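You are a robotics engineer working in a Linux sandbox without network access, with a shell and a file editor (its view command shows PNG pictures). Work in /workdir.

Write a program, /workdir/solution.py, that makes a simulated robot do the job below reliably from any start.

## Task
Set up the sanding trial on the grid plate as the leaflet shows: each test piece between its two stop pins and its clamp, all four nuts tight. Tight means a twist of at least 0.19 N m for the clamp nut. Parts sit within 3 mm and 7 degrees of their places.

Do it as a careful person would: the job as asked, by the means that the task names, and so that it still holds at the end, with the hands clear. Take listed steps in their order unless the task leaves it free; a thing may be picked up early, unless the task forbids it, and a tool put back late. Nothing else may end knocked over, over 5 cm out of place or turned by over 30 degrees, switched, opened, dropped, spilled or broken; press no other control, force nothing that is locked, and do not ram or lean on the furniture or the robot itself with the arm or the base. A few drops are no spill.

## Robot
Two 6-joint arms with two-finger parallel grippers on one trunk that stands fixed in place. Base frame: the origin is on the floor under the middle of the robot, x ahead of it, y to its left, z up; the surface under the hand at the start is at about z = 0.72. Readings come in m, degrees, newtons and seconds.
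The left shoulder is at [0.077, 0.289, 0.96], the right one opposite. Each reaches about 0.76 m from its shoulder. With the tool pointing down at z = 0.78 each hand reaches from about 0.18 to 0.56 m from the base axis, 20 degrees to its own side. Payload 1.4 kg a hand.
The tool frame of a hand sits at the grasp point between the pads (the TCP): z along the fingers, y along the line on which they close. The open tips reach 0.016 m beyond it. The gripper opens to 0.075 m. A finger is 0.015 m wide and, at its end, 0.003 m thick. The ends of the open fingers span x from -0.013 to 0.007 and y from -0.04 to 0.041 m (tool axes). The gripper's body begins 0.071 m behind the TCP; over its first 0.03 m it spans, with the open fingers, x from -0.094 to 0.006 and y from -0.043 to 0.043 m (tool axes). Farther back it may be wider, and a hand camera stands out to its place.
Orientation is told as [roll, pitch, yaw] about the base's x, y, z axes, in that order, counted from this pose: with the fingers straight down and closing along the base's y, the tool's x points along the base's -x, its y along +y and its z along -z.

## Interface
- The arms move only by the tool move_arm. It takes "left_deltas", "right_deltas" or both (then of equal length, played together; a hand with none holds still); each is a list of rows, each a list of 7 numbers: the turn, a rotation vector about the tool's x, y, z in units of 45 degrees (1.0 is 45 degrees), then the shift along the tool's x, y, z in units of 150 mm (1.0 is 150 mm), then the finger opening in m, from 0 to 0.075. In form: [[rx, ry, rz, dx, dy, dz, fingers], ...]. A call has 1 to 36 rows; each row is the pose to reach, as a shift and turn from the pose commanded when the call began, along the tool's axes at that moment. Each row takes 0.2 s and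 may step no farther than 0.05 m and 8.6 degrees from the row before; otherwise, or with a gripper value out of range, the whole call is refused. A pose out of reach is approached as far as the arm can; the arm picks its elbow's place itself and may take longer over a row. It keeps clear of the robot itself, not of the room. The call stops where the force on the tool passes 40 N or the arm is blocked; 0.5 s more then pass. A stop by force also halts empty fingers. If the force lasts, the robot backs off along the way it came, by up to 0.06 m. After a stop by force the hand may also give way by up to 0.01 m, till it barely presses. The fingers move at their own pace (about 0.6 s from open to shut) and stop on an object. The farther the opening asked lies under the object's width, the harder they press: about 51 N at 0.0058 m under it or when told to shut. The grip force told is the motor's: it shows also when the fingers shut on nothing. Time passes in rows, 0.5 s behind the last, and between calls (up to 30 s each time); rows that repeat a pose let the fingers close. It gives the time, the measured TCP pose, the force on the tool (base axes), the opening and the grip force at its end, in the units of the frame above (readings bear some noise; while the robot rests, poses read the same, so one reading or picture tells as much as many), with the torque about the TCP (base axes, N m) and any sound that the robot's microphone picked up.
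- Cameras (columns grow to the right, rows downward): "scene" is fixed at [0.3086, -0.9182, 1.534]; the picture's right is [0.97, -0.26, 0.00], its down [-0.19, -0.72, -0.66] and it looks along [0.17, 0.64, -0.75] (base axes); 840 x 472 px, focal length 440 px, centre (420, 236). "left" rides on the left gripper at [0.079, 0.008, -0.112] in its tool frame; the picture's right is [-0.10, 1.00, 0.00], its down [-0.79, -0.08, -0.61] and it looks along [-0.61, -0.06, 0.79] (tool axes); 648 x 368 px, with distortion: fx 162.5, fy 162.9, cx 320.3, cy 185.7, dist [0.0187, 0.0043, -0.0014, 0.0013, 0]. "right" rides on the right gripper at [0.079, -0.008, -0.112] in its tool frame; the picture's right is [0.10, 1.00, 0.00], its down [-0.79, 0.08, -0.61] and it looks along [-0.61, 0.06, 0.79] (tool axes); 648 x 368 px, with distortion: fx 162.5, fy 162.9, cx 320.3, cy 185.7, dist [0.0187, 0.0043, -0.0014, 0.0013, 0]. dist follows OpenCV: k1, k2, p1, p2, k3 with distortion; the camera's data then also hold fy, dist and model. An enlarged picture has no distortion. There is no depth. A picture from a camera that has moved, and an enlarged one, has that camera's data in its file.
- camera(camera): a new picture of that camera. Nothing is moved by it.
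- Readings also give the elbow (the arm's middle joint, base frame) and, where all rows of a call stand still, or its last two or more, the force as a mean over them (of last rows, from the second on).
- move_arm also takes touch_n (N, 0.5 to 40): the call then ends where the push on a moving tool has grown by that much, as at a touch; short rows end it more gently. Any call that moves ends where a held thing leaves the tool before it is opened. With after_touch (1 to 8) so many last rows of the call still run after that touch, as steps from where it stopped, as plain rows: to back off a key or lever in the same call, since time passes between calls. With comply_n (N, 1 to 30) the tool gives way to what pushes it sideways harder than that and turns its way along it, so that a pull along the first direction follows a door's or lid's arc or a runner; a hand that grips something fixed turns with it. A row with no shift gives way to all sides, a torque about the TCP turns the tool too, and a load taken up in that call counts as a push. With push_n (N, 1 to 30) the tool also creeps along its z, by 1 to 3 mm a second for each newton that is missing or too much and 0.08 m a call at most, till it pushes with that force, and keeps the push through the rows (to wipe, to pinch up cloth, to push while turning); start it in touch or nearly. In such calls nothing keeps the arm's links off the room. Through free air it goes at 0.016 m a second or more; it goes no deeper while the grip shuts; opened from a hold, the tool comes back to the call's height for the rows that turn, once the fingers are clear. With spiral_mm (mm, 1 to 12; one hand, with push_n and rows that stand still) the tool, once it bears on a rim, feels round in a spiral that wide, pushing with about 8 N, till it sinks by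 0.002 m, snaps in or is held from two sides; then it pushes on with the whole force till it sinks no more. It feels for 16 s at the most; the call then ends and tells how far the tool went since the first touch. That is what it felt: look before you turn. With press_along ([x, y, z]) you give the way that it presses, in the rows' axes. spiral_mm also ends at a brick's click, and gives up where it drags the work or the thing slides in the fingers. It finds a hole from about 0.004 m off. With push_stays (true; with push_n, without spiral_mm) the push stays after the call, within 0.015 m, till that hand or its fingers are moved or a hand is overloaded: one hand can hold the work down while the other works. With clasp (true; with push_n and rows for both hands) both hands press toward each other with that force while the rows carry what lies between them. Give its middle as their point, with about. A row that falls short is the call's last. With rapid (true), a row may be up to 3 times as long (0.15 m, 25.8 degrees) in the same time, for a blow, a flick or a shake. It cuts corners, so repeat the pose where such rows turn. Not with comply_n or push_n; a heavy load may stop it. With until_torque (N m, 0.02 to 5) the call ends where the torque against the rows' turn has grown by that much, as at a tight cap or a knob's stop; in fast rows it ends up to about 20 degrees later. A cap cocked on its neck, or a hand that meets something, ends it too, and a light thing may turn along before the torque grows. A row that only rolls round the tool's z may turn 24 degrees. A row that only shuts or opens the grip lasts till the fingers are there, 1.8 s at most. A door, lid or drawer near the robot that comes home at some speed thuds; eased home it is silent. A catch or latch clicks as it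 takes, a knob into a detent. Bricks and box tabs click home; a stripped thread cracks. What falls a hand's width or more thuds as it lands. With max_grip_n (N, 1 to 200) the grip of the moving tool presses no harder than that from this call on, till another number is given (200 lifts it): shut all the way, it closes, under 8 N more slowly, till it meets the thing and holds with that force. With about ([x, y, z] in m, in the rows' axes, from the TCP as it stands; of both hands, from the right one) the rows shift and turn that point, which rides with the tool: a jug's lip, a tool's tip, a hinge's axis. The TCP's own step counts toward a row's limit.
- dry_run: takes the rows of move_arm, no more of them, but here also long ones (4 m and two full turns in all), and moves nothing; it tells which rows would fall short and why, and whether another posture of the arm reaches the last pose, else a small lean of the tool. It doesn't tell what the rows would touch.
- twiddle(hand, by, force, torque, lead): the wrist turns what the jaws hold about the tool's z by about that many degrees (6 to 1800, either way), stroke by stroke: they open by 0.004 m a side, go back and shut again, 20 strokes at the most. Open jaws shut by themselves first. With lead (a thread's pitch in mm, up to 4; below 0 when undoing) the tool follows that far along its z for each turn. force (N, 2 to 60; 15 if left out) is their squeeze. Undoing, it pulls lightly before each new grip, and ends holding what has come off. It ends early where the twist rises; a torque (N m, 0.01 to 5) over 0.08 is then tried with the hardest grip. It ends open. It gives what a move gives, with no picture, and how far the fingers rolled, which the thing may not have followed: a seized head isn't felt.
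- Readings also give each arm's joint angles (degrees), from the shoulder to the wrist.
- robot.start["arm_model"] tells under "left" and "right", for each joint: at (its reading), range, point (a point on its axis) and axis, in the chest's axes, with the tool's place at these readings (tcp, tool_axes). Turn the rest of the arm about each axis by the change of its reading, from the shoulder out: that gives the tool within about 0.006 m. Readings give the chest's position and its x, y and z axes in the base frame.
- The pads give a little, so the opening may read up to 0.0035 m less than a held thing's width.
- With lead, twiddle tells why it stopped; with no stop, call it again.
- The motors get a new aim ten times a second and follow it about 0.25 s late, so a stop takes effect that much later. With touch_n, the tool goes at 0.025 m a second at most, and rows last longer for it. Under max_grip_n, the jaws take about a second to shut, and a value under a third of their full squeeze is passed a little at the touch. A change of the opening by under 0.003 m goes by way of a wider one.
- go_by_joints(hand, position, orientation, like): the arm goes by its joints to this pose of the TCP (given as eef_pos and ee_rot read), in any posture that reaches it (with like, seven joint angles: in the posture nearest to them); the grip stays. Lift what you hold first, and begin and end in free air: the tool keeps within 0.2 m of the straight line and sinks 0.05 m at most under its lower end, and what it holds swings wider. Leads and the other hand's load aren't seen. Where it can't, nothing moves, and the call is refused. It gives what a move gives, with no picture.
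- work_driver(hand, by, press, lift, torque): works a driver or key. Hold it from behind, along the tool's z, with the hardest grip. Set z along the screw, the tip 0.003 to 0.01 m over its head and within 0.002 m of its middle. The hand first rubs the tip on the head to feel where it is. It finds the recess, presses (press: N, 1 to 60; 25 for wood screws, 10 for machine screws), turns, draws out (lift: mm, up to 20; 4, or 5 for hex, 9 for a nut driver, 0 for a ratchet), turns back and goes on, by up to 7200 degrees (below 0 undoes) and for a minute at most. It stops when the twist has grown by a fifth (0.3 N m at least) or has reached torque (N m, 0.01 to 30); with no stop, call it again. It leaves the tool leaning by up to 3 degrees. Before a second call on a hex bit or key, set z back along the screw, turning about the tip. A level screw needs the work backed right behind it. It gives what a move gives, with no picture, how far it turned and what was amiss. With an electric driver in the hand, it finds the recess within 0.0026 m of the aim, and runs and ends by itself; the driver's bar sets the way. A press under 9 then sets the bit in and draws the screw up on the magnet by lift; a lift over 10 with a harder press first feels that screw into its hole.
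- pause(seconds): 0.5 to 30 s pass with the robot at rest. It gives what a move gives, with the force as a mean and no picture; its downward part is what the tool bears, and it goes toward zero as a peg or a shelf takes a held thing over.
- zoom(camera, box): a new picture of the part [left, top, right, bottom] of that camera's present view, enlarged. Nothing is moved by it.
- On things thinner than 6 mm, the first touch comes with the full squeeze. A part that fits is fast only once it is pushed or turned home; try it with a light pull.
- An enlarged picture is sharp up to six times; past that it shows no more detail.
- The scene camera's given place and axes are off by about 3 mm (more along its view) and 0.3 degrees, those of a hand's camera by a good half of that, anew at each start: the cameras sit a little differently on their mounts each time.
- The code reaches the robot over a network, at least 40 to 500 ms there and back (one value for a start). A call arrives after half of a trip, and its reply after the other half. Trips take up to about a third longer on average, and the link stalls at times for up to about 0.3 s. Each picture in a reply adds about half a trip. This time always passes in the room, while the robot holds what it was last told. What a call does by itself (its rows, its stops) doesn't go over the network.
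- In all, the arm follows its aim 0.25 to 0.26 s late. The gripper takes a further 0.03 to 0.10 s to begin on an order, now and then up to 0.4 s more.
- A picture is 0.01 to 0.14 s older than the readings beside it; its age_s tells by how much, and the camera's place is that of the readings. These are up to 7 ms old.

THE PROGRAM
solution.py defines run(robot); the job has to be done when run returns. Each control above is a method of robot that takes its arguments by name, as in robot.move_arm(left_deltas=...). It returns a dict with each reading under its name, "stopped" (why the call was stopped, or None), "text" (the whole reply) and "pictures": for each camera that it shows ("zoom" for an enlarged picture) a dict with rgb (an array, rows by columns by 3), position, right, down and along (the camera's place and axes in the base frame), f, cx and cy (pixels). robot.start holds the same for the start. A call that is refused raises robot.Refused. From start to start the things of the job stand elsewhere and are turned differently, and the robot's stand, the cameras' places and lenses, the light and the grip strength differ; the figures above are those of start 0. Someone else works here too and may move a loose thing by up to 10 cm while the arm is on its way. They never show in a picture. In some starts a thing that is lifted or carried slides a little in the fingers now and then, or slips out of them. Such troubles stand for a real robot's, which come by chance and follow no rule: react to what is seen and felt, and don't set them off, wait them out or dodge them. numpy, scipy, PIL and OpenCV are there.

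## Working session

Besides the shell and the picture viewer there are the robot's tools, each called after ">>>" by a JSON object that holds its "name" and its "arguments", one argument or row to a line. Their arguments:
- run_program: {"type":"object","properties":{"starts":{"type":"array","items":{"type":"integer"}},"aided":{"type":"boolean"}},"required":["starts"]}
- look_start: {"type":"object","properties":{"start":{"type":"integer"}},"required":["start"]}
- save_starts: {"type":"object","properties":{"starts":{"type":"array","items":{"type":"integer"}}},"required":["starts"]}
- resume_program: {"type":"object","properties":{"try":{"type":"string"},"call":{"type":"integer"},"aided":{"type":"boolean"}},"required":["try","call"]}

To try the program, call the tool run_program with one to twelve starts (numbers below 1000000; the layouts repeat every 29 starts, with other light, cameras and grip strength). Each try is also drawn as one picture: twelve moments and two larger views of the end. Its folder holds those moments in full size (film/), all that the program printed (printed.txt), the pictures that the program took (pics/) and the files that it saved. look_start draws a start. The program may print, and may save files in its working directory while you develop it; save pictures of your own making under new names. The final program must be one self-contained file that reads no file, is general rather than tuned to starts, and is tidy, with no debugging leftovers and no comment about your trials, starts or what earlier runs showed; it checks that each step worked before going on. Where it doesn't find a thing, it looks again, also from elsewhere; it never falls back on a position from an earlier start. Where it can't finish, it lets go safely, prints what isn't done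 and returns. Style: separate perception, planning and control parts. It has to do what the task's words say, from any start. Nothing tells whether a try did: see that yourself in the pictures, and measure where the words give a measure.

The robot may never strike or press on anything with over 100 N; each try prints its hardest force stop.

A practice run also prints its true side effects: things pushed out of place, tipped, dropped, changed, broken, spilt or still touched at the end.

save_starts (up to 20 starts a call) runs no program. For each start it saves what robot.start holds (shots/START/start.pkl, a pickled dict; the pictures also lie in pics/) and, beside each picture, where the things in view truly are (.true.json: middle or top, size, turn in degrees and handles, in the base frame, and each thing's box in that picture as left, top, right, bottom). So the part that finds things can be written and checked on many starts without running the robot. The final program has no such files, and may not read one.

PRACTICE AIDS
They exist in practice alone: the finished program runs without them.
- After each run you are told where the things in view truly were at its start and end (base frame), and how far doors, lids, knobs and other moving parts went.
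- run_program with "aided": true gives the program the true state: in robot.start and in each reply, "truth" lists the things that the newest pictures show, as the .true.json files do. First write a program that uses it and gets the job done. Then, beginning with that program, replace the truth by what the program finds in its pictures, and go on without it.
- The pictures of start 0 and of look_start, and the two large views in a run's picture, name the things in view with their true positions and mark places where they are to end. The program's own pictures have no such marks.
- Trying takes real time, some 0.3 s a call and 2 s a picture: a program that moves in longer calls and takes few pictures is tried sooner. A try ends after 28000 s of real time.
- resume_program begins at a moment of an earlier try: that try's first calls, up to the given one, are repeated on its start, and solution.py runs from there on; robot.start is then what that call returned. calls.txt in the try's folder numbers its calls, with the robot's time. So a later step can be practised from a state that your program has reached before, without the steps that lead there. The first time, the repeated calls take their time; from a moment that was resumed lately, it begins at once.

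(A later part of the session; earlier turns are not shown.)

```bash
cd /workdir && cat src/4_planning.py
```

```text
# ======================================================================================
# Planning
# ======================================================================================

JOINTS = [0, 1, 3, 4, 5, 6]
TRUNK = np.array([0.156, 0.434, 0.841])     # how far the robot's body reaches ahead, aside and up


class Chain:
    """An arm's kinematics as its joints read, in the base frame."""

    def __init__(self, model, chest):
        self.at = np.array(model["at"])[JOINTS] * DEG
        self.limits = np.array(model["range"])[JOINTS] * DEG
        self.limits[2] = 21 * DEG, 160 * DEG
        self.points = apply(chest, np.array(model["point"])[JOINTS])
        self.axes = np.array(model["axis"])[JOINTS] @ chest[:3, :3].T
        self.axes /= np.linalg.norm(self.axes, axis=1)[:, None]
        self.tool = chest @ frame(model["tcp"], Rotation.from_matrix(np.array(model["tool_axes"]).T).as_matrix())
        self.shoulder = self.points[0]
        wrist = self.points[5] + self.axes[5] * ((self.points[4] - self.points[5]) @ self.axes[5])
        self.wrist = np.r_[apply(inv(self.tool), wrist), 1]
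        self.lengths = np.linalg.norm(np.diff(np.r_[self.points[1:4], [wrist]], axis=0), axis=1)
        self.posture = self._posture(self.tool)
        self.signs = np.sign(np.diag([self._posture(self.forward(self.at + turn)[0]) - self.posture
                                      for turn in np.eye(6) * DEG]))

    def forward(self, angles):
        """The tool's pose, and a point on each joint's axis with its direction."""
        pose, points, axes = np.eye(4), [], []
        for point, axis, angle in zip(self.points, self.axes, angles - self.at):
            points.append(apply(pose, point))
            axes.append(pose[:3, :3] @ axis)
            pose = pose @ nudge(np.r_[0, 0, 0, axis * angle], point)
        return pose @ self.tool, np.array(points), np.array(axes)

    def _posture(self, tools):
        upper, fore, hand = self.lengths
        x, y, z = np.moveaxis((tools @ self.wrist)[..., :3] - self.shoulder, -1, 0)
        bearing = np.arctan2(y, x)
        outward, across = (np.stack([np.cos(a), np.sin(a), 0 * a], -1) for a in (bearing, bearing + np.pi / 2))
        fingers = tools[..., :3, 2]
        pitch = np.arctan2((fingers * outward).sum(-1), -fingers[..., 2])
        out = np.hypot(x, y) - np.linalg.norm((self.points[1] - self.shoulder)[:2]) - hand * np.sin(pitch)
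        up = z - (self.points[1] - self.shoulder)[2] + hand * np.cos(pitch)
        elbow = np.arccos(np.clip((out ** 2 + up ** 2 - upper ** 2 - fore ** 2) / (2 * upper * fore), -1, np.cos(8 * DEG)))
        lift = np.arctan2(out, up) - np.arctan2(fore * np.sin(elbow), upper + fore * np.cos(elbow))
        swing = np.arccos(np.clip((fingers * across).sum(-1), -1, 1))
        roll = np.arctan2((tools[..., :3, 0] * across).sum(-1), (tools[..., :3, 1] * across).sum(-1))
        return np.stack([bearing, lift, elbow, -pitch - lift - elbow, swing, roll], -1)

    def solve(self, tools):
        """The joint angles, elbow up, for one tool pose or many."""
        return self.at + self.signs * (self._posture(tools) - self.posture)

    def torques(self, angles, load):
        """What each joint bears of the arm's weight and of a load in the hand."""
        pose, points, axes = self.forward(angles)
        masses = np.array([1.4, 1.0, 0.45, 0.4, 0.7, load])
        centres = np.r_[(points[1:3] + points[2:4]) / 2, points[4:6], apply(pose, [(-0.03, 0, -0.1), (0, 0, 0.01)])]
        moments = np.cross(centres - points[:, None], (0, 0, -9.81)) * np.triu(np.tile(masses, (6, 1)), -1)[..., None]
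        return (moments.sum(1) * axes).sum(1)

    def room(self, tools):
        """Roughly how far the hand and its camera stay from the robot's body."""
        balls = np.array([(80, 0, -108, 31), (48, 0, -132, 54), (-36, 0, -64, 77), (-87, 0, -50, 51)]) * MM
        centres = balls[:, :3] @ tools[..., :3, :3].swapaxes(-1, -2) + tools[..., None, :3, 3]
        return (np.linalg.norm(np.maximum(np.abs(centres) - TRUNK, 0), axis=-1) - balls[:, 3]).min(-1)

    def margin(self, angles):
        """How far the joints stay from their limits; below zero where a pose is out of reach."""
        return np.minimum(angles - self.limits[:, 0], self.limits[:, 1] - angles).min(-1)


class Calibration:
    """A Kalman filter for where a hand truly is, in the plate's frame, when its joints read so.

    The state holds the plate's place in the base frame, the tilt of the robot's stand, the
    tool's offset on the wrist and, for each joint, a zero error, its sag under the arm's
    weight, its play and what is left over at the present posture.
    """
    PLATE, TILT, TOOL, ZERO, SAG, PLAY, REST = np.split(np.arange(36), [4, 6, 12, 18, 24, 30])
    REST_SPREAD = np.array([0.07, 0.05, 0.04, 0.1, 0.08, 0.07]) * DEG

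    def __init__(self, chain, angles, plate=np.eye(4), wrist=(0, 0)):
        self.chain, self.angles, self.sides, self.load = chain, angles, np.zeros(6), 0.0
        self.state = np.zeros(36)
        self.state[self.ZERO[3:5]] = wrist
        self.state[self.PLATE] = *plate[:3, 3], yaw_of(plate)
        self.state[self.SAG] = np.array([0, 0.05, 0.05, 0.3, 0.3, 0]) * DEG
        self.state[self.PLAY] = np.array([-0.14, 0, 0, 0, 0, 0]) * DEG
        self.spread = np.diag(np.r_[
            0.03, 0.03, 0.003, 5 * DEG, [0.8 * DEG] * 2, [1.5 * MM] * 3, [0.7 * DEG] * 3,
            np.array([1, 1, 1.5, 3, 3, 3]) * DEG,
            np.array([0.01, 0.1, 0.2, 0.5, 0.8, 0.01]) * DEG, np.array([0.05, 0.01, 0.01, 0.2, 0.1, 0.05]) * DEG,
            self.REST_SPREAD] ** 2)

    @property
    def plate(self):
        return nudge(np.r_[0, 0, 0, -self.state[self.TILT], 0], self.chain.shoulder) @ level(*self.state[self.PLATE])

    def _sides_at(self, angles):
        return np.clip(self.sides + (angles - self.angles) / (0.15 * DEG), -1, 1)

    def _kept_at(self, angles):
        turns = np.abs(angles - self.angles)
        return np.exp(-turns / (3 * DEG) - turns.max() / (30 * DEG) - 0.05)

    def _model(self, angles):
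        """The motion from the read pose to the true one, and its slopes at the tool."""
        pose, points, axes = self.chain.forward(angles)
        torques = self.chain.torques(angles, self.load)
        sides = self._sides_at(angles)
        sides[1:5] = np.tanh(torques[1:5] / 0.15)
        kept = np.ones(6) if angles is self.angles else self._kept_at(angles)
        gains = np.c_[np.eye(6), np.diag(torques), np.diag(sides), np.diag(kept)]
        motion = base = inv(self.plate)
        for j, error in enumerate(gains @ self.state[self.ZERO[0]:]):
            points[j], axis = apply(motion, points[j]), motion[:3, :3] @ axes[j]
            motion, axes[j] = nudge(np.r_[0, 0, 0, axis * error], points[j]) @ motion, axis
        tool = motion @ pose @ nudge(self.state[self.TOOL], np.zeros(3))
        tip = tool[:3, 3]
        by_base = twist_map(base @ frame(self.chain.shoulder), tip)
        slopes = np.c_[-by_base[:, :3], -twist_map(np.eye(4), tip)[:, 5], by_base[:, 3:5], twist_map(tool, tip),
                       np.c_[np.cross(axes, tip - points), axes].T @ gains]
        return tool @ inv(pose), slopes

    def follow(self, angles):
        """Takes note that the joints have moved."""
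        keep = np.r_[np.ones(self.REST[0]), self._kept_at(angles)]
        self.sides, self.angles = self._sides_at(angles), angles
        self.state *= keep
        self.spread = self.spread * np.outer(keep, keep)
        self.spread[self.REST, self.REST] += self.REST_SPREAD ** 2 * (1 - keep[self.REST] ** 2)

    def true_pose(self, read):
        return self._model(self.angles)[0] @ read

    def doubt(self):
        """The spread of the true pose, as a twist about the tool."""
        slopes = self._model(self.angles)[1]
        return slopes @ self.spread @ slopes.T

    def reading_for(self, goal):
        """The pose to be read when the tool is as near to goal as it gets, its joint angles, and how far it stays off."""
        angles = self.angles
        for _ in range(3):
            wanted = inv(self._model(angles)[0]) @ goal
            angles = np.clip(self.chain.solve(wanted), *self.chain.limits.T)
        read = self.chain.forward(angles)[0]
        return read, angles, np.linalg.norm((read - wanted)[:3, 3])

    def rough_angles(self, goals):
        return self.chain.solve(self.plate @ goals) - self.state[self.ZERO]

    def learn(self, read, seen, spread):
        """Takes in that the tool is at seen, within spread, with the present estimate already counted in."""
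        slopes, before = self._model(self.angles)[1], self.doubt()
        gain = self.spread @ slopes.T @ np.linalg.inv(before)
        for _ in range(3):
            pose = self.true_pose(read)
            self.state += gain @ twist_between(pose, seen, pose[:3, 3])
        self.spread = self.spread - gain @ (before - spread) @ gain.T
        self.spread = (self.spread + self.spread.T) / 2


class Drive:
    """Keeps track of the pose that an arm's motors aim at, which leads the arm by its friction and its load."""
    FRICTION = np.array([0.15, 0.04, 0.06, 0.22, 0.21, 0.18]) * DEG
    FRICTION_PER_TORQUE = np.array([0, 0.04, 0.025, 0, 0, 0]) * DEG
    STIFFNESS = np.array([80, 80, 80, 10, 10, 10])
    SMALLEST_TURN = np.array([0.08, 0.1, 0.25, 0.25, 0.2, 0.2]) * DEG

    def __init__(self, chain, read):
        self.chain, self.aim, self.sides = chain, read, np.zeros(6)

    def lead(self, angles, load):
        torques = self.chain.torques(angles, load)
        sag = (torques - self.chain.torques(angles, 0.0)) / self.STIFFNESS
        return self.sides * (self.FRICTION + self.FRICTION_PER_TORQUE * np.abs(torques)) - sag

    def aims(self, angles, poses, load):
        """The aims that take the arm from these joint angles through the read poses."""
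        aims = []
        for pose in poses:
            before, angles = angles, self.chain.solve(pose)
            self.sides = np.clip(self.sides + (angles - before) / self.SMALLEST_TURN, -1, 1)
            aims.append(self.chain.forward(angles + self.lead(angles, load))[0])
        return aims

    def revise(self, angles, load, trust):
        """Corrects the aim, by a share, from where the arm has come to rest in free air."""
        known = self.chain.solve(self.aim)
        self.aim = self.chain.forward(known + trust * (angles + self.lead(angles, load) - known))[0]


OPEN = 0.075
TRAVEL = 40 * MM                    # fingertips and loads clear everything at this height over the plate
PAD = np.array([0, 0, 11.5 * MM])   # the spot between the pads that takes hold, in the tool's frame
BODY_CORNERS = np.array([(-94, -50, -71), (-94, 50, -71), (6, -60, -71), (6, 60, -71), (103, 0, -122)]) * MM


@dataclass(eq=False)
class Grasp:
    tool: np.ndarray        # the tool's pose in the thing's frame
    width: float
    opening: float


@dataclass(eq=False)
class Leg:
    """One arm takes a thing with one grasp to a place: its final one, or one to change the grasp."""
    arm: object
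    thing: Thing
    grasp: Grasp
    place: np.ndarray
    final: bool


def grasps_for(thing, slack):
    """The ways to take a thing from above as it lies, with the fingers so much wider than it."""
    floor = thing.corners[:, 2].min()
    grasps = []
    for point, line, width in thing.kind.holds:
        across = thing.pose[:3, :3] @ line
        for side in (1, -1) if abs(across[2]) < 0.3 else ():
            for tilt in np.r_[-40:30:10 if thing.upright else 5, 30:51:5] * DEG:
                axes = tool_axes(np.arctan2(-side * across[0], side * across[1]), tilt)
                tool = frame(apply(thing.pose, np.array(point) * MM) - axes @ PAD, axes)
                tool[2, 3] += max(0, floor + 2 * MM - lowest(tool))
                grasps.append(Grasp(inv(thing.pose) @ tool, width * MM, min(OPEN, width * MM + slack)))
    return grasps


def lowest(tools, load=np.zeros((0, 3))):
    """The height of the lowest point of the fingertips and of a load, given in the tool's frame."""
    points = np.r_[np.array([(-6, 0, 16), (6, 0, 16)]) * MM, load]
    return (tools[..., 2, :3] @ points.T).min(-1) + tools[..., 2, 3]


def hand_points(width, opening):
    """Points on the fingers, both shut on a width and open, the gripper's body and the camera, in the tool's frame."""
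    points = []
    for z in (15.5, 8, 0, -6, -13, -18, -24, -30, -38, -46, -55):
        front, thickness = (np.interp(z, FINGER[:, 0], FINGER[:, k]) for k in (1, 2))
        for side in (-1, 1):
            points += [(x, side * (opening / 2 / MM + thickness), z) for x in np.linspace(front, 6, 3 if z >= 0 else 4)]
            points += [(x, side * width / 2 / MM, z) for x in (front, 6)]
    points += [(x, y, -71) for x in np.linspace(-94, 6, 6) for y in np.linspace(-1, 1, 6) * max(43, opening / 2 / MM + 25)]
    points += [(x, y, z) for x, z in ((69, -120), (89, -104), (103, -122)) for y in (-21, 0, 21)]
    return np.array(points) * MM


def clearance(tools, width, opening, things):
    """The room around the hand at each of the tool poses; room above a thing counts threefold."""
    hand = hand_points(width, opening)
    points = hand @ tools[:, :3, :3].transpose(0, 2, 1) + tools[:, None, :3, 3]
    gaps = 3 * (points[..., 2] - TABLE)
    for thing in things:
        axes = rot((0, 0, yaw_of(thing.pose)))
        corners = thing.corners @ axes
        low, high = corners.min(0), corners.max(0)
        close = (points[..., 2] < high[2] + 0.01) & (np.abs(points - thing.middle)[..., :2].max(-1) < thing.kind.size.max() + 0.02)
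        local = points[close] @ axes
        beside = np.linalg.norm(np.maximum(np.maximum(low - local, local - high), 0)[:, :2], axis=1)
        gaps[close] = np.minimum(gaps[close], np.maximum(beside, 3 * (local[:, 2] - high[2])))
    return (gaps - 0.07 * (16 * MM - hand[:, 2])).min(1)


def efforts(arm, bench, thing, poses, grasps, most_tilt=60 * DEG):
    """How awkward each grasp is for an arm with the thing at each pose; infinite where it cannot be done."""
    tools = np.array(poses)[:, None] @ np.array([grasp.tool for grasp in grasps])
    raised = tools.copy()
    raised[..., 2, 3] += TRAVEL - np.array([Thing(thing.kind, pose).corners[:, 2].min() for pose in poses])[:, None]
    angles = arm.calibration.rough_angles(tools)
    margin = np.minimum(arm.chain.margin(angles), arm.chain.margin(arm.calibration.rough_angles(raised))) / DEG
    cost = np.where(margin > 4, (np.maximum(18 - margin, 0) / 10) ** 2, np.inf)
    cost += (np.maximum(50 * DEG - angles[..., 2], 0) / (11 * DEG)) ** 2
    cost += 0.3 * (angles[..., 5] / (90 * DEG)) ** 2 + 0.3 * ((angles[..., 4] - 90 * DEG) / (30 * DEG)) ** 2
    cost += np.minimum((np.maximum(25 * MM - arm.chain.room(arm.calibration.plate @ tools), 0) / (15 * MM)) ** 2, 6)
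    eyes = (arm.calibration.plate @ tools @ arm.mount)[..., :2, 3]
    cost += 6 * (np.abs(eyes) < TRUNK[:2] + 12 * MM).all(-1)
    cost += [(np.linalg.norm((apply(grasp.tool, PAD) - thing.kind.middle)[:2]) / (25 * MM)) ** 2 for grasp in grasps]
    tilts = np.arccos(np.clip(-tools[..., 2, 2], -1, 1))
    cost += np.where(tilts < most_tilt, 2 * (tilts / most_tilt) ** 2, np.inf)
    corners = BODY_CORNERS @ tools[..., :3, :3].swapaxes(-1, -2) + tools[..., None, :3, 3]
    leaflet = bench.leaflet_height(corners)
    cost += np.clip((leaflet + 0.03 - corners[..., 2]) * (leaflet > TABLE) / 0.015, 0, 6).max(-1)
    for width, opening in {(grasp.width, grasp.opening) for grasp in grasps}:
        chosen = np.isfinite(cost) & [grasp.width == width for grasp in grasps]
        room = clearance(tools[chosen], width, opening, bench.around(thing)) / MM
        cost[chosen] += np.where(room > 1, (np.maximum(6 - room, 0) / 3) ** 2, np.inf)
    return cost


def free_places(bench, thing, goal, lean=0):
    """Poses on bare table, between where a thing is and where it goes, to put it down for a while."""
    radius = np.linalg.norm(thing.kind.size[:2]) / 2 + 12 * MM
    free = bench.bare | (np.linalg.norm((bench.spots - thing.middle)[..., :2], axis=-1) < radius + 0.02)
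    room = (cv2.distanceTransform(free.astype(np.uint8), cv2.DIST_L2, 5) - 0.5) * CELL
    outlines = [cv2.convexHull(other.corners[:, :2].astype(np.float32)) for other in bench.around(thing)]
    spots = [(x, y) for x, y, _ in bench.spots[::2, ::2][room[::2, ::2] > radius]
             if all(cv2.pointPolygonTest(outline, (x, y), True) < -radius for outline in outlines)]
    spots.sort(key=lambda spot: np.linalg.norm(spot - thing.middle[:2]) + np.linalg.norm(spot - goal[:2, 3]))
    rest = thing.kind.resting(lean)
    return [level(x, y, TABLE, yaw) @ rest for x, y in spots[:24:2] + spots[24:200:8] for yaw in np.arange(0, 360, 30) * DEG]


def plan_legs(arms, bench, thing, goal, slack, tried):
    """The first legs of the ways to bring a thing to its goal: the easiest first, and those like a tried one later."""
    kind, grasps = thing.kind, grasps_for(thing, slack)
    goals = [goal @ level(0, 0, 0, yaw) for yaw in np.arange(0, 2 * np.pi - 1e-6, kind.symmetry or 15 * DEG)]

    def costs_at(places, grasps, most_tilt=60 * DEG):
        return np.array([efforts(arm, bench, thing, places, grasps, most_tilt) for arm in arms])

    def fitting(grasps):
        return costs_at(goals, grasps, (25 if kind in (NUT, CLAMP) else 60) * DEG)

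    def likeness(grasp, other):
        return np.exp(-np.sum((twist_between(other.tool, grasp.tool, np.zeros(3))[3:] / (15 * DEG)) ** 2))

    def ranked(costs, places, finals):
        for index in np.argsort(costs, axis=None)[:150]:
            a, p, g = np.unravel_index(index, costs.shape)
            if np.isfinite(costs[a, p, g]):
                dbg(quiet=("      leg", arms[a].side, "final" if p < finals else pp(places[p]), "cost", round(costs[a, p, g], 1), "tilts", [round(np.arctan2(-T[2, 0], -T[2, 2]) / DEG) for T in (thing.pose @ grasps[g].tool, places[p] @ grasps[g].tool)], "yaws", round(yaw_of(thing.pose @ grasps[g].tool) / DEG), round(yaw_of(places[p] @ grasps[g].tool) / DEG), "width", round(grasps[g].width / MM), round(grasps[g].opening / MM)))
                yield Leg(arms[a], thing, grasps[g], places[p], p < finals)

    if not grasps:
        return
    take = costs_at([thing.pose], grasps) + [[[1.2 * sum(likeness(grasp, leg.grasp) for leg in tried if leg.arm is arm)
                                               for grasp in grasps]] for arm in arms]
    usable = np.isfinite(take).any((0, 1))
    grasps, take = [grasp for grasp, kept in zip(grasps, usable) if kept], take[..., usable]
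    if not grasps:
        return
    direct = take + fitting(grasps)
    easy = direct < (np.inf if thing.seated else 4)
    yield from ranked(np.where(easy, direct, np.inf), goals, len(goals))
    costs, places = [np.where(easy, np.inf, direct)], list(goals)
    for lean in [lean for lean in kind.leans if lean <= max(lean_of(thing.pose) / DEG + 20, kind.leans[0])]:
        spots = free_places(bench, thing, goal, lean)
        next_grasps = grasps_for(Thing(kind, kind.resting(lean)), slack)
        fit = fitting(next_grasps).min(1, keepdims=True)
        usable = np.isfinite(fit).any((0, 1))
        onward = np.full(len(spots), 15 + lean / 10)
        if usable.any():
            rest = costs_at(spots, [grasp for grasp, kept in zip(next_grasps, usable) if kept])
            onward = np.minimum(onward, (rest + fit[..., usable]).min((0, 2)))
        way = np.array([distance(spot, thing.pose) + distance(spot, goal) for spot in spots]) - distance(thing.pose, goal)
        costs.append(take + costs_at(spots, grasps) + (onward + 3 + 5 * way)[:, None])
        places += spots
    yield from ranked(np.concatenate(costs, 1), places, len(goals))


def nut_hold(tilt):
    """The tool's pose on a nut that is to be turned."""
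    return frame(tool_axes(0, tilt) @ -PAD + (0, 0, 10.5 * MM), tool_axes(0, tilt))


def turning_range(arm, place, tool):
    """The widest run of a nut's turns, clockwise, that an arm can follow with the tool so placed on it."""
    turns = yaw_of(arm.facing(place[:3, 3], 0, 0)) - yaw_of(place @ tool) + np.arange(140, -141, -5) * DEG
    easy = arm.is_easy(np.array([place @ level(0, 0, 0, turn) @ tool for turn in turns]))
    runs = np.split(np.arange(len(turns)), np.flatnonzero(np.diff(easy)) + 1)
    longest = max(runs, key=lambda run: easy[run].sum())
    return turns[longest[easy[longest]]]


def ways_to_turn(arms, place):
    """Each arm with each hold on a nut, the ones with long strokes and upright fingers first."""
    def merit(arm, tilt):
        return len(turning_range(arm, place, nut_hold(tilt))) + 8 * (not arm.parked) - abs(tilt) / (2 * DEG)

    ways = [(arm, tilt * DEG) for arm in arms for tilt in (0, -10, -20, 10, 20)]
    return [(arm, nut_hold(tilt)) for arm, tilt in sorted(ways, key=lambda way: -merit(*way))]
```

```bash
cd /workdir && cat src/5_control.py
```

```text
# ======================================================================================
# Control
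# ======================================================================================

class Trouble(Exception):
    """A step did not work out."""


class Moved(Trouble):
    """A thing is not where it was last seen."""


class Missing(Trouble):
    """A thing is nowhere to be found."""


class Lost(Trouble):
    """A thing has got away, near the pose that it last had."""

    def __init__(self, thing, how):
        super().__init__(f"the {thing.kind.name} {how}")
        self.thing = thing


class Arm:
    """One arm with its gripper and camera. Poses are true poses in the plate's frame."""

    def __init__(self, robot, side):
        start = robot.start
        self.robot, self.side = robot, side
        self.chain = Chain(start["arm_model"][side], frame(start["chest position"], np.array(start["chest axes"]).T))
        self.outward = 1 if side == "left" else -1
        self.grip = OPEN
        self.held = self.hold = self.calibration = None     # hold is the tool's pose in the held thing's frame
        self._note(start)
        self.calibration = Calibration(self.chain, self.angles)
        self.drive = Drive(self.chain, self.read)
        picture = start["pictures"][side]
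        self.gains = colour_cast(picture["rgb"])
        self.wide = View(picture, self.gains)
        self.mount = inv(self.read) @ self.wide.pose
        self.mounted = self.ready = self.parked = False

    # ---- readings

    def _note(self, reply):
        side = self.side
        turn = Rotation.from_euler("xyz", reply[side + "_ee_rot"], degrees=True).as_matrix()
        self.read = frame(reply[side + "_eef_pos"], turn @ tool_axes(0, 0))
        self.opening = reply[side + "_opening"]
        self.force, self.torque = np.array(reply[side + "_force"]), np.array(reply[side + "_wrist_torque"])
        self.angles = self.chain.solve(self.read)
        if self.calibration:
            self.calibration.follow(self.angles)
        if self.held:
            self.held.pose = self.pose @ inv(self.hold)
        return reply

    @property
    def pose(self):
        return self.calibration.true_pose(self.read)

    @property
    def load(self):
        """The corners of the held thing in the tool's frame."""
        return apply(inv(self.hold), self.held.kind.corners) if self.held else np.zeros((0, 3))

    def in_base(self, x, y, z, yaw=0, tilt=0):
        return inv(self.calibration.plate) @ frame((x, y, z), tool_axes(yaw * DEG, tilt * DEG))

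    @property
    def shoulder(self):
        return apply(inv(self.calibration.plate), self.chain.shoulder)

    def facing(self, point, turn, tilt):
        """The tool at a point, with the camera looking away from the shoulder but for a turn."""
        x, y, _ = point - self.shoulder
        return frame(point, tool_axes(np.arctan2(y, x) + turn, tilt))

    def is_easy(self, tools):
        return ((self.chain.margin(self.calibration.rough_angles(tools)) > 7 * DEG)
                & (self.chain.room(self.calibration.plate @ tools) > 5 * MM))

    # ---- moving

    def _rows(self, base, poses):
        rows, last = [], np.zeros(3)
        for step in inv(base) @ np.array(poses):
            turn = rotvec(step)
            long_way = turn * (1 - 2 * np.pi / max(np.linalg.norm(turn), 1e-9))
            last = min(turn, long_way, key=lambda way: np.linalg.norm(way - last))
            rows.append([*(last / (45 * DEG)).tolist(), *(step[:3, 3] / 0.15).tolist(), float(self.grip)])
        return rows

    def _send(self, aims, **options):
        """Sends the motors through these aims, in rows that are short enough."""
        starts = [self.drive.aim] + aims[:-1]
        aims = [row for start, end in zip(starts, aims) for row in self._line(start, end, 0.048, 8.3 * DEG)]
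        self.parked = False
        while aims:
            batch, aims = aims[:36], aims[36:]
            rows = self._rows(self.drive.aim, batch)
            reply = self._note(self.robot.move_arm(**{self.side + "_deltas": rows}, **options))
            self.drive.aim = batch[-1]
            stop = reply["stopped"] or ""
            if stop:
                self.drive.aim = self.read
            if self.held and ("left the tool" in stop or self.opening < 3 * MM):
                thing, self.held = self.held, None
                self.let_go()
                raise Lost(thing, "slipped out of the fingers")
            if "torque grew" in stop:
                return
            if stop:
                raise Trouble(f"the {self.side} arm was {stop}")
            if any("out of reach" in key for key in reply):
                self.drive.revise(self.angles, self.calibration.load, 1.0)
                raise Trouble(f"the {self.side} arm fell short")

    def _line(self, start, end, step, turn=7.6 * DEG):
        twist = twist_between(start, end, start[:3, 3])
        count = int(np.ceil(max(np.linalg.norm(twist[:3]) / step, np.linalg.norm(twist[3:]) / turn, 1e-6)))
        return [nudge(twist * (k + 1) / count, start[:3, 3]) @ start for k in range(count)]

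    def _swing(self, start, angles, end, end_angles):
        """Read poses along a joint motion, kept off the robot's body and with the lowest point on a straight ramp."""
        shares = np.linspace(0, 1, 121)
        poses = [self.chain.forward(angles + share * (end_angles - angles))[0] for share in shares]
        heights = np.linspace(lowest(start, self.load), lowest(end, self.load), len(shares))
        rooms = np.minimum(self.chain.room(start) + 0.15 * shares, self.chain.room(end) + 0.15 * (1 - shares))
        path = [start]
        for k, (share, pose) in enumerate(zip(shares, poses)):
            pose[2, 3] += heights[k] - lowest(pose, self.load)
            pose[0, 3] += 1.3 * max(0, min(rooms[k], 30 * MM) - self.chain.room(pose))
            gap = twist_between(path[-1], pose, path[-1][:3, 3])
            pace = 0.5 if len(path) == 1 or share > 0.93 else 1.0
            if k and (np.linalg.norm(gap[:3]) > 0.04 * pace or np.linalg.norm(gap[3:]) > 7.5 * DEG * pace):
                path.append(poses[k - 1])
        return path[1:] + self._line(path[-1], end, 0.04)

    def _path(self, goals, step, within):
        """Read poses through the goals, within a distance: straight to near ones, by the joints to far ones."""
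        poses, last, angles = [], self.read, self.angles
        for goal in goals:
            read, next_angles, short = self.calibration.reading_for(goal)
            if short > within:
                raise Trouble(f"the {self.side} hand cannot reach {np.round(goal[:3, 3], 3)}")
            far = distance(last, read) > 0.06 or np.abs(next_angles - angles)[[0, 5]].max() > 25 * DEG
            poses += self._swing(last, angles, read, next_angles) if far else self._line(last, read, step)
            last, angles = read, next_angles
        return poses

    def move(self, *goals, grip=None, step=0.015, within=4 * MM, touching=False, **options):
        """Goes through the goals. With touching, something may hold the hand back on the way."""
        self.grip = self.grip if grip is None else grip
        start, poses = self.read, self._path(goals, step, within)
        self._send(self.drive.aims(self.angles, poses + poses[-1:], self.calibration.load), **options)
        if not touching:
            way, miss = (np.linalg.norm((pose - poses[-1])[:3, 3]) for pose in (start, self.read))
            self.drive.revise(self.angles, self.calibration.load, min(1.0, 0.35 + way / 0.3 + (miss / (10 * MM)) ** 2))
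        dbg("         move miss", tw(twist_between(poses[-1], self.read, poses[-1][:3, 3])), "way", round(np.linalg.norm((start - poses[-1])[:3, 3]) / MM), self.force)

    def settle(self, goal, within):
        """Goes to a near goal, and tries again while the joints' friction keeps the hand off it."""
        for _ in range(4):
            self.move(goal, step=6 * MM)
            dbg("      settle", tw(twist_between(self.pose, goal, self.pose[:3, 3])), self.force)
            if np.linalg.norm((self.pose - goal)[:3, 3]) < within:
                break

    def raised(self, pose):
        return shifted(pose, z=max(0, TRAVEL - lowest(pose, self.load)))

    def rise(self):
        if lowest(self.pose, self.load) < TRAVEL - 8 * MM:
            self.move(shifted(self.pose, z=8 * MM), self.raised(self.pose), step=8 * MM, within=np.inf)

    def travel(self, goal, grip=None):
        """Rises clear of everything and goes to the goal, or to a clear height above it."""
        self.rise()
        self.move(self.raised(goal), grip=grip, within=10 * MM)

    def can_reach(self, *goals):
        """Asks the robot whether the arm gets through these poses without meeting itself."""
        try:
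            poses = self._path(goals, 0.1, 2 * MM)
        except Trouble:
            return False
        poses = poses[::-1][::int(np.ceil(len(poses) / 36))][::-1]
        try:
            reply = self.robot.dry_run(**{self.side + "_deltas": self._rows(self.drive.aim, poses)})
        except self.robot.Refused:
            return True
        return not any("fall short" in key for key in reply)

    def park(self):
        if not self.parked:
            self.travel(self.in_base(0.24, 0.54 * self.outward, 0.9, 35 * self.outward))
            self.parked = True

        self.grip = opening
        self._send([self.drive.aim] * 2)

    def take(self, thing, hold):
        self.held, self.hold, self.calibration.load = thing, hold, thing.kind.mass
        thing.pose = self.pose @ inv(hold)

    def let_go(self, room=10 * MM, push=0.0):
        """Stops bearing down and carrying first, so that the arm does not spring away as the fingers open."""
        self.calibration.load = 0.0
        if self.held:
            self.held, self.drive.sides = None, np.zeros(6)
            rest = self.read @ inv(self.pose) @ shifted(self.pose, x=push)
            self._send(self.drive.aims(self.angles, [rest] * 2, 0.0))
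        if self.grip == 0:
            self.set_grip(min(OPEN, self.opening + room))

    # ---- looking

    def look(self, at=None, zoom=1.0):
        """A picture from the hand camera, enlarged about a point if asked."""
        self.wide.pose = self.pose @ self.mount
        if zoom > 1:
            size = np.array(self.wide.hidden.shape[::-1])
            half = size / zoom / 2
            middle = np.clip(self.wide.pixels(at), half, size - half)
            corners = np.round(np.r_[middle - half, middle + half]).astype(int).tolist()
            picture = self.robot.zoom(camera=self.side, box=corners)["pictures"]["zoom"]
        else:
            picture = self.robot.camera(camera=self.side)["pictures"][self.side]
        view = View(picture, self.gains)
        view.pose = self.pose @ self.mount
        body = box(100, 130, -100, -58) + (-0.044, 0, 0)
        view.hide([apply(self.pose, solid) for solid in finger_solids(self.opening) + [body]])
        return view

    def look_closely(self, thing):
        """An enlarged picture that a thing fills well, with some room around it."""
        self.wide.pose = self.pose @ self.mount
        pixels = self.wide.pixels(thing.corners)
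        extent = np.ptp(pixels, axis=0) + 0.03 * self.wide.scale(thing.middle)
        return self.look(thing.middle, min(6.0, (self.wide.hidden.shape[::-1] / extent).min()))

    def fix_mount(self):
        """Finds how the camera sits on the hand from the outline of the fingers, unless that is known."""
        if self.mounted:
            return
        tool = self.pose
        view = self.look(tool[:3, 3], 2.2)
        view.hidden[:] = 0
        view.hide([apply(tool, box(120, 160, -100, -45) + (-0.05, 0, 0))])
        fingers = [apply(tool, solid) for solid in finger_solids(self.opening)]
        prior = np.diag([3 * MM] * 3 + [0.2 * DEG] * 3) ** 2
        fit = fit_solids(view, [(fingers, "shade")], 5 * MM, prior, view.pose[:3, 3])
        if fit.edges > 0.5:
            self.mount, self.mounted = inv(tool) @ inv(nudge(fit.twist, view.pose[:3, 3])) @ view.pose, True
        dbg("   mount", pp(self.mount), round(fit.edges, 2))

    def guess_plate(self, view):
        """Starts the calibration anew, with the error of the wrist that makes the plate look most like itself."""
        guesses = []
        for wrist in itertools.product(np.arange(-7.5, 8, 2.5) * DEG, repeat=2):
            self.calibration = Calibration(self.chain, self.angles, wrist=wrist)
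            view.pose = self.pose @ self.mount
            match, plate = find_plate(view)
            guesses.append((match - np.sum(np.square(wrist)) * 2, plate, wrist))
        match, plate, wrist = max(guesses, key=lambda guess: guess[0])
        dbg("   plate at", round(match, 2), plate is not None and pp(plate), np.array(wrist) / DEG)
        if match > 0.9:
            self.calibration = Calibration(self.chain, self.angles, plate, wrist)
            view.pose = self.pose @ self.mount
        return match > 0.9

    def fix_on_plate(self, view, bench):
        """Corrects the hand's pose by what the picture shows of the plate."""
        pivot = self.pose[:3, 3]
        things = bench.studs + bench.placed + bench.loose + [self.held] * bool(self.held)
        fit = fit_plate(view, things, [t for t in bench.placed if t.kind is CLAMP], self.calibration.doubt(), pivot)
        dbg("      plate", tw(fit.twist), "sd", tw(np.sqrt(np.diag(fit.spread)))[:3], round(fit.edges, 2), fit.spots)
        clear = fit.spots >= 14 and fit.edges > 0.45
        if not (clear or self.ready and (fit.spots >= 5 or fit.edges > 0.5 and surface_at(pivot) > TABLE)):
            return False
        self.calibration.learn(self.read, inv(nudge(fit.twist, pivot)) @ self.pose, fit.spread)
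        view.pose = self.pose @ self.mount
        if self.held:
            self.held.pose = self.pose @ inv(self.hold)
        return True
```

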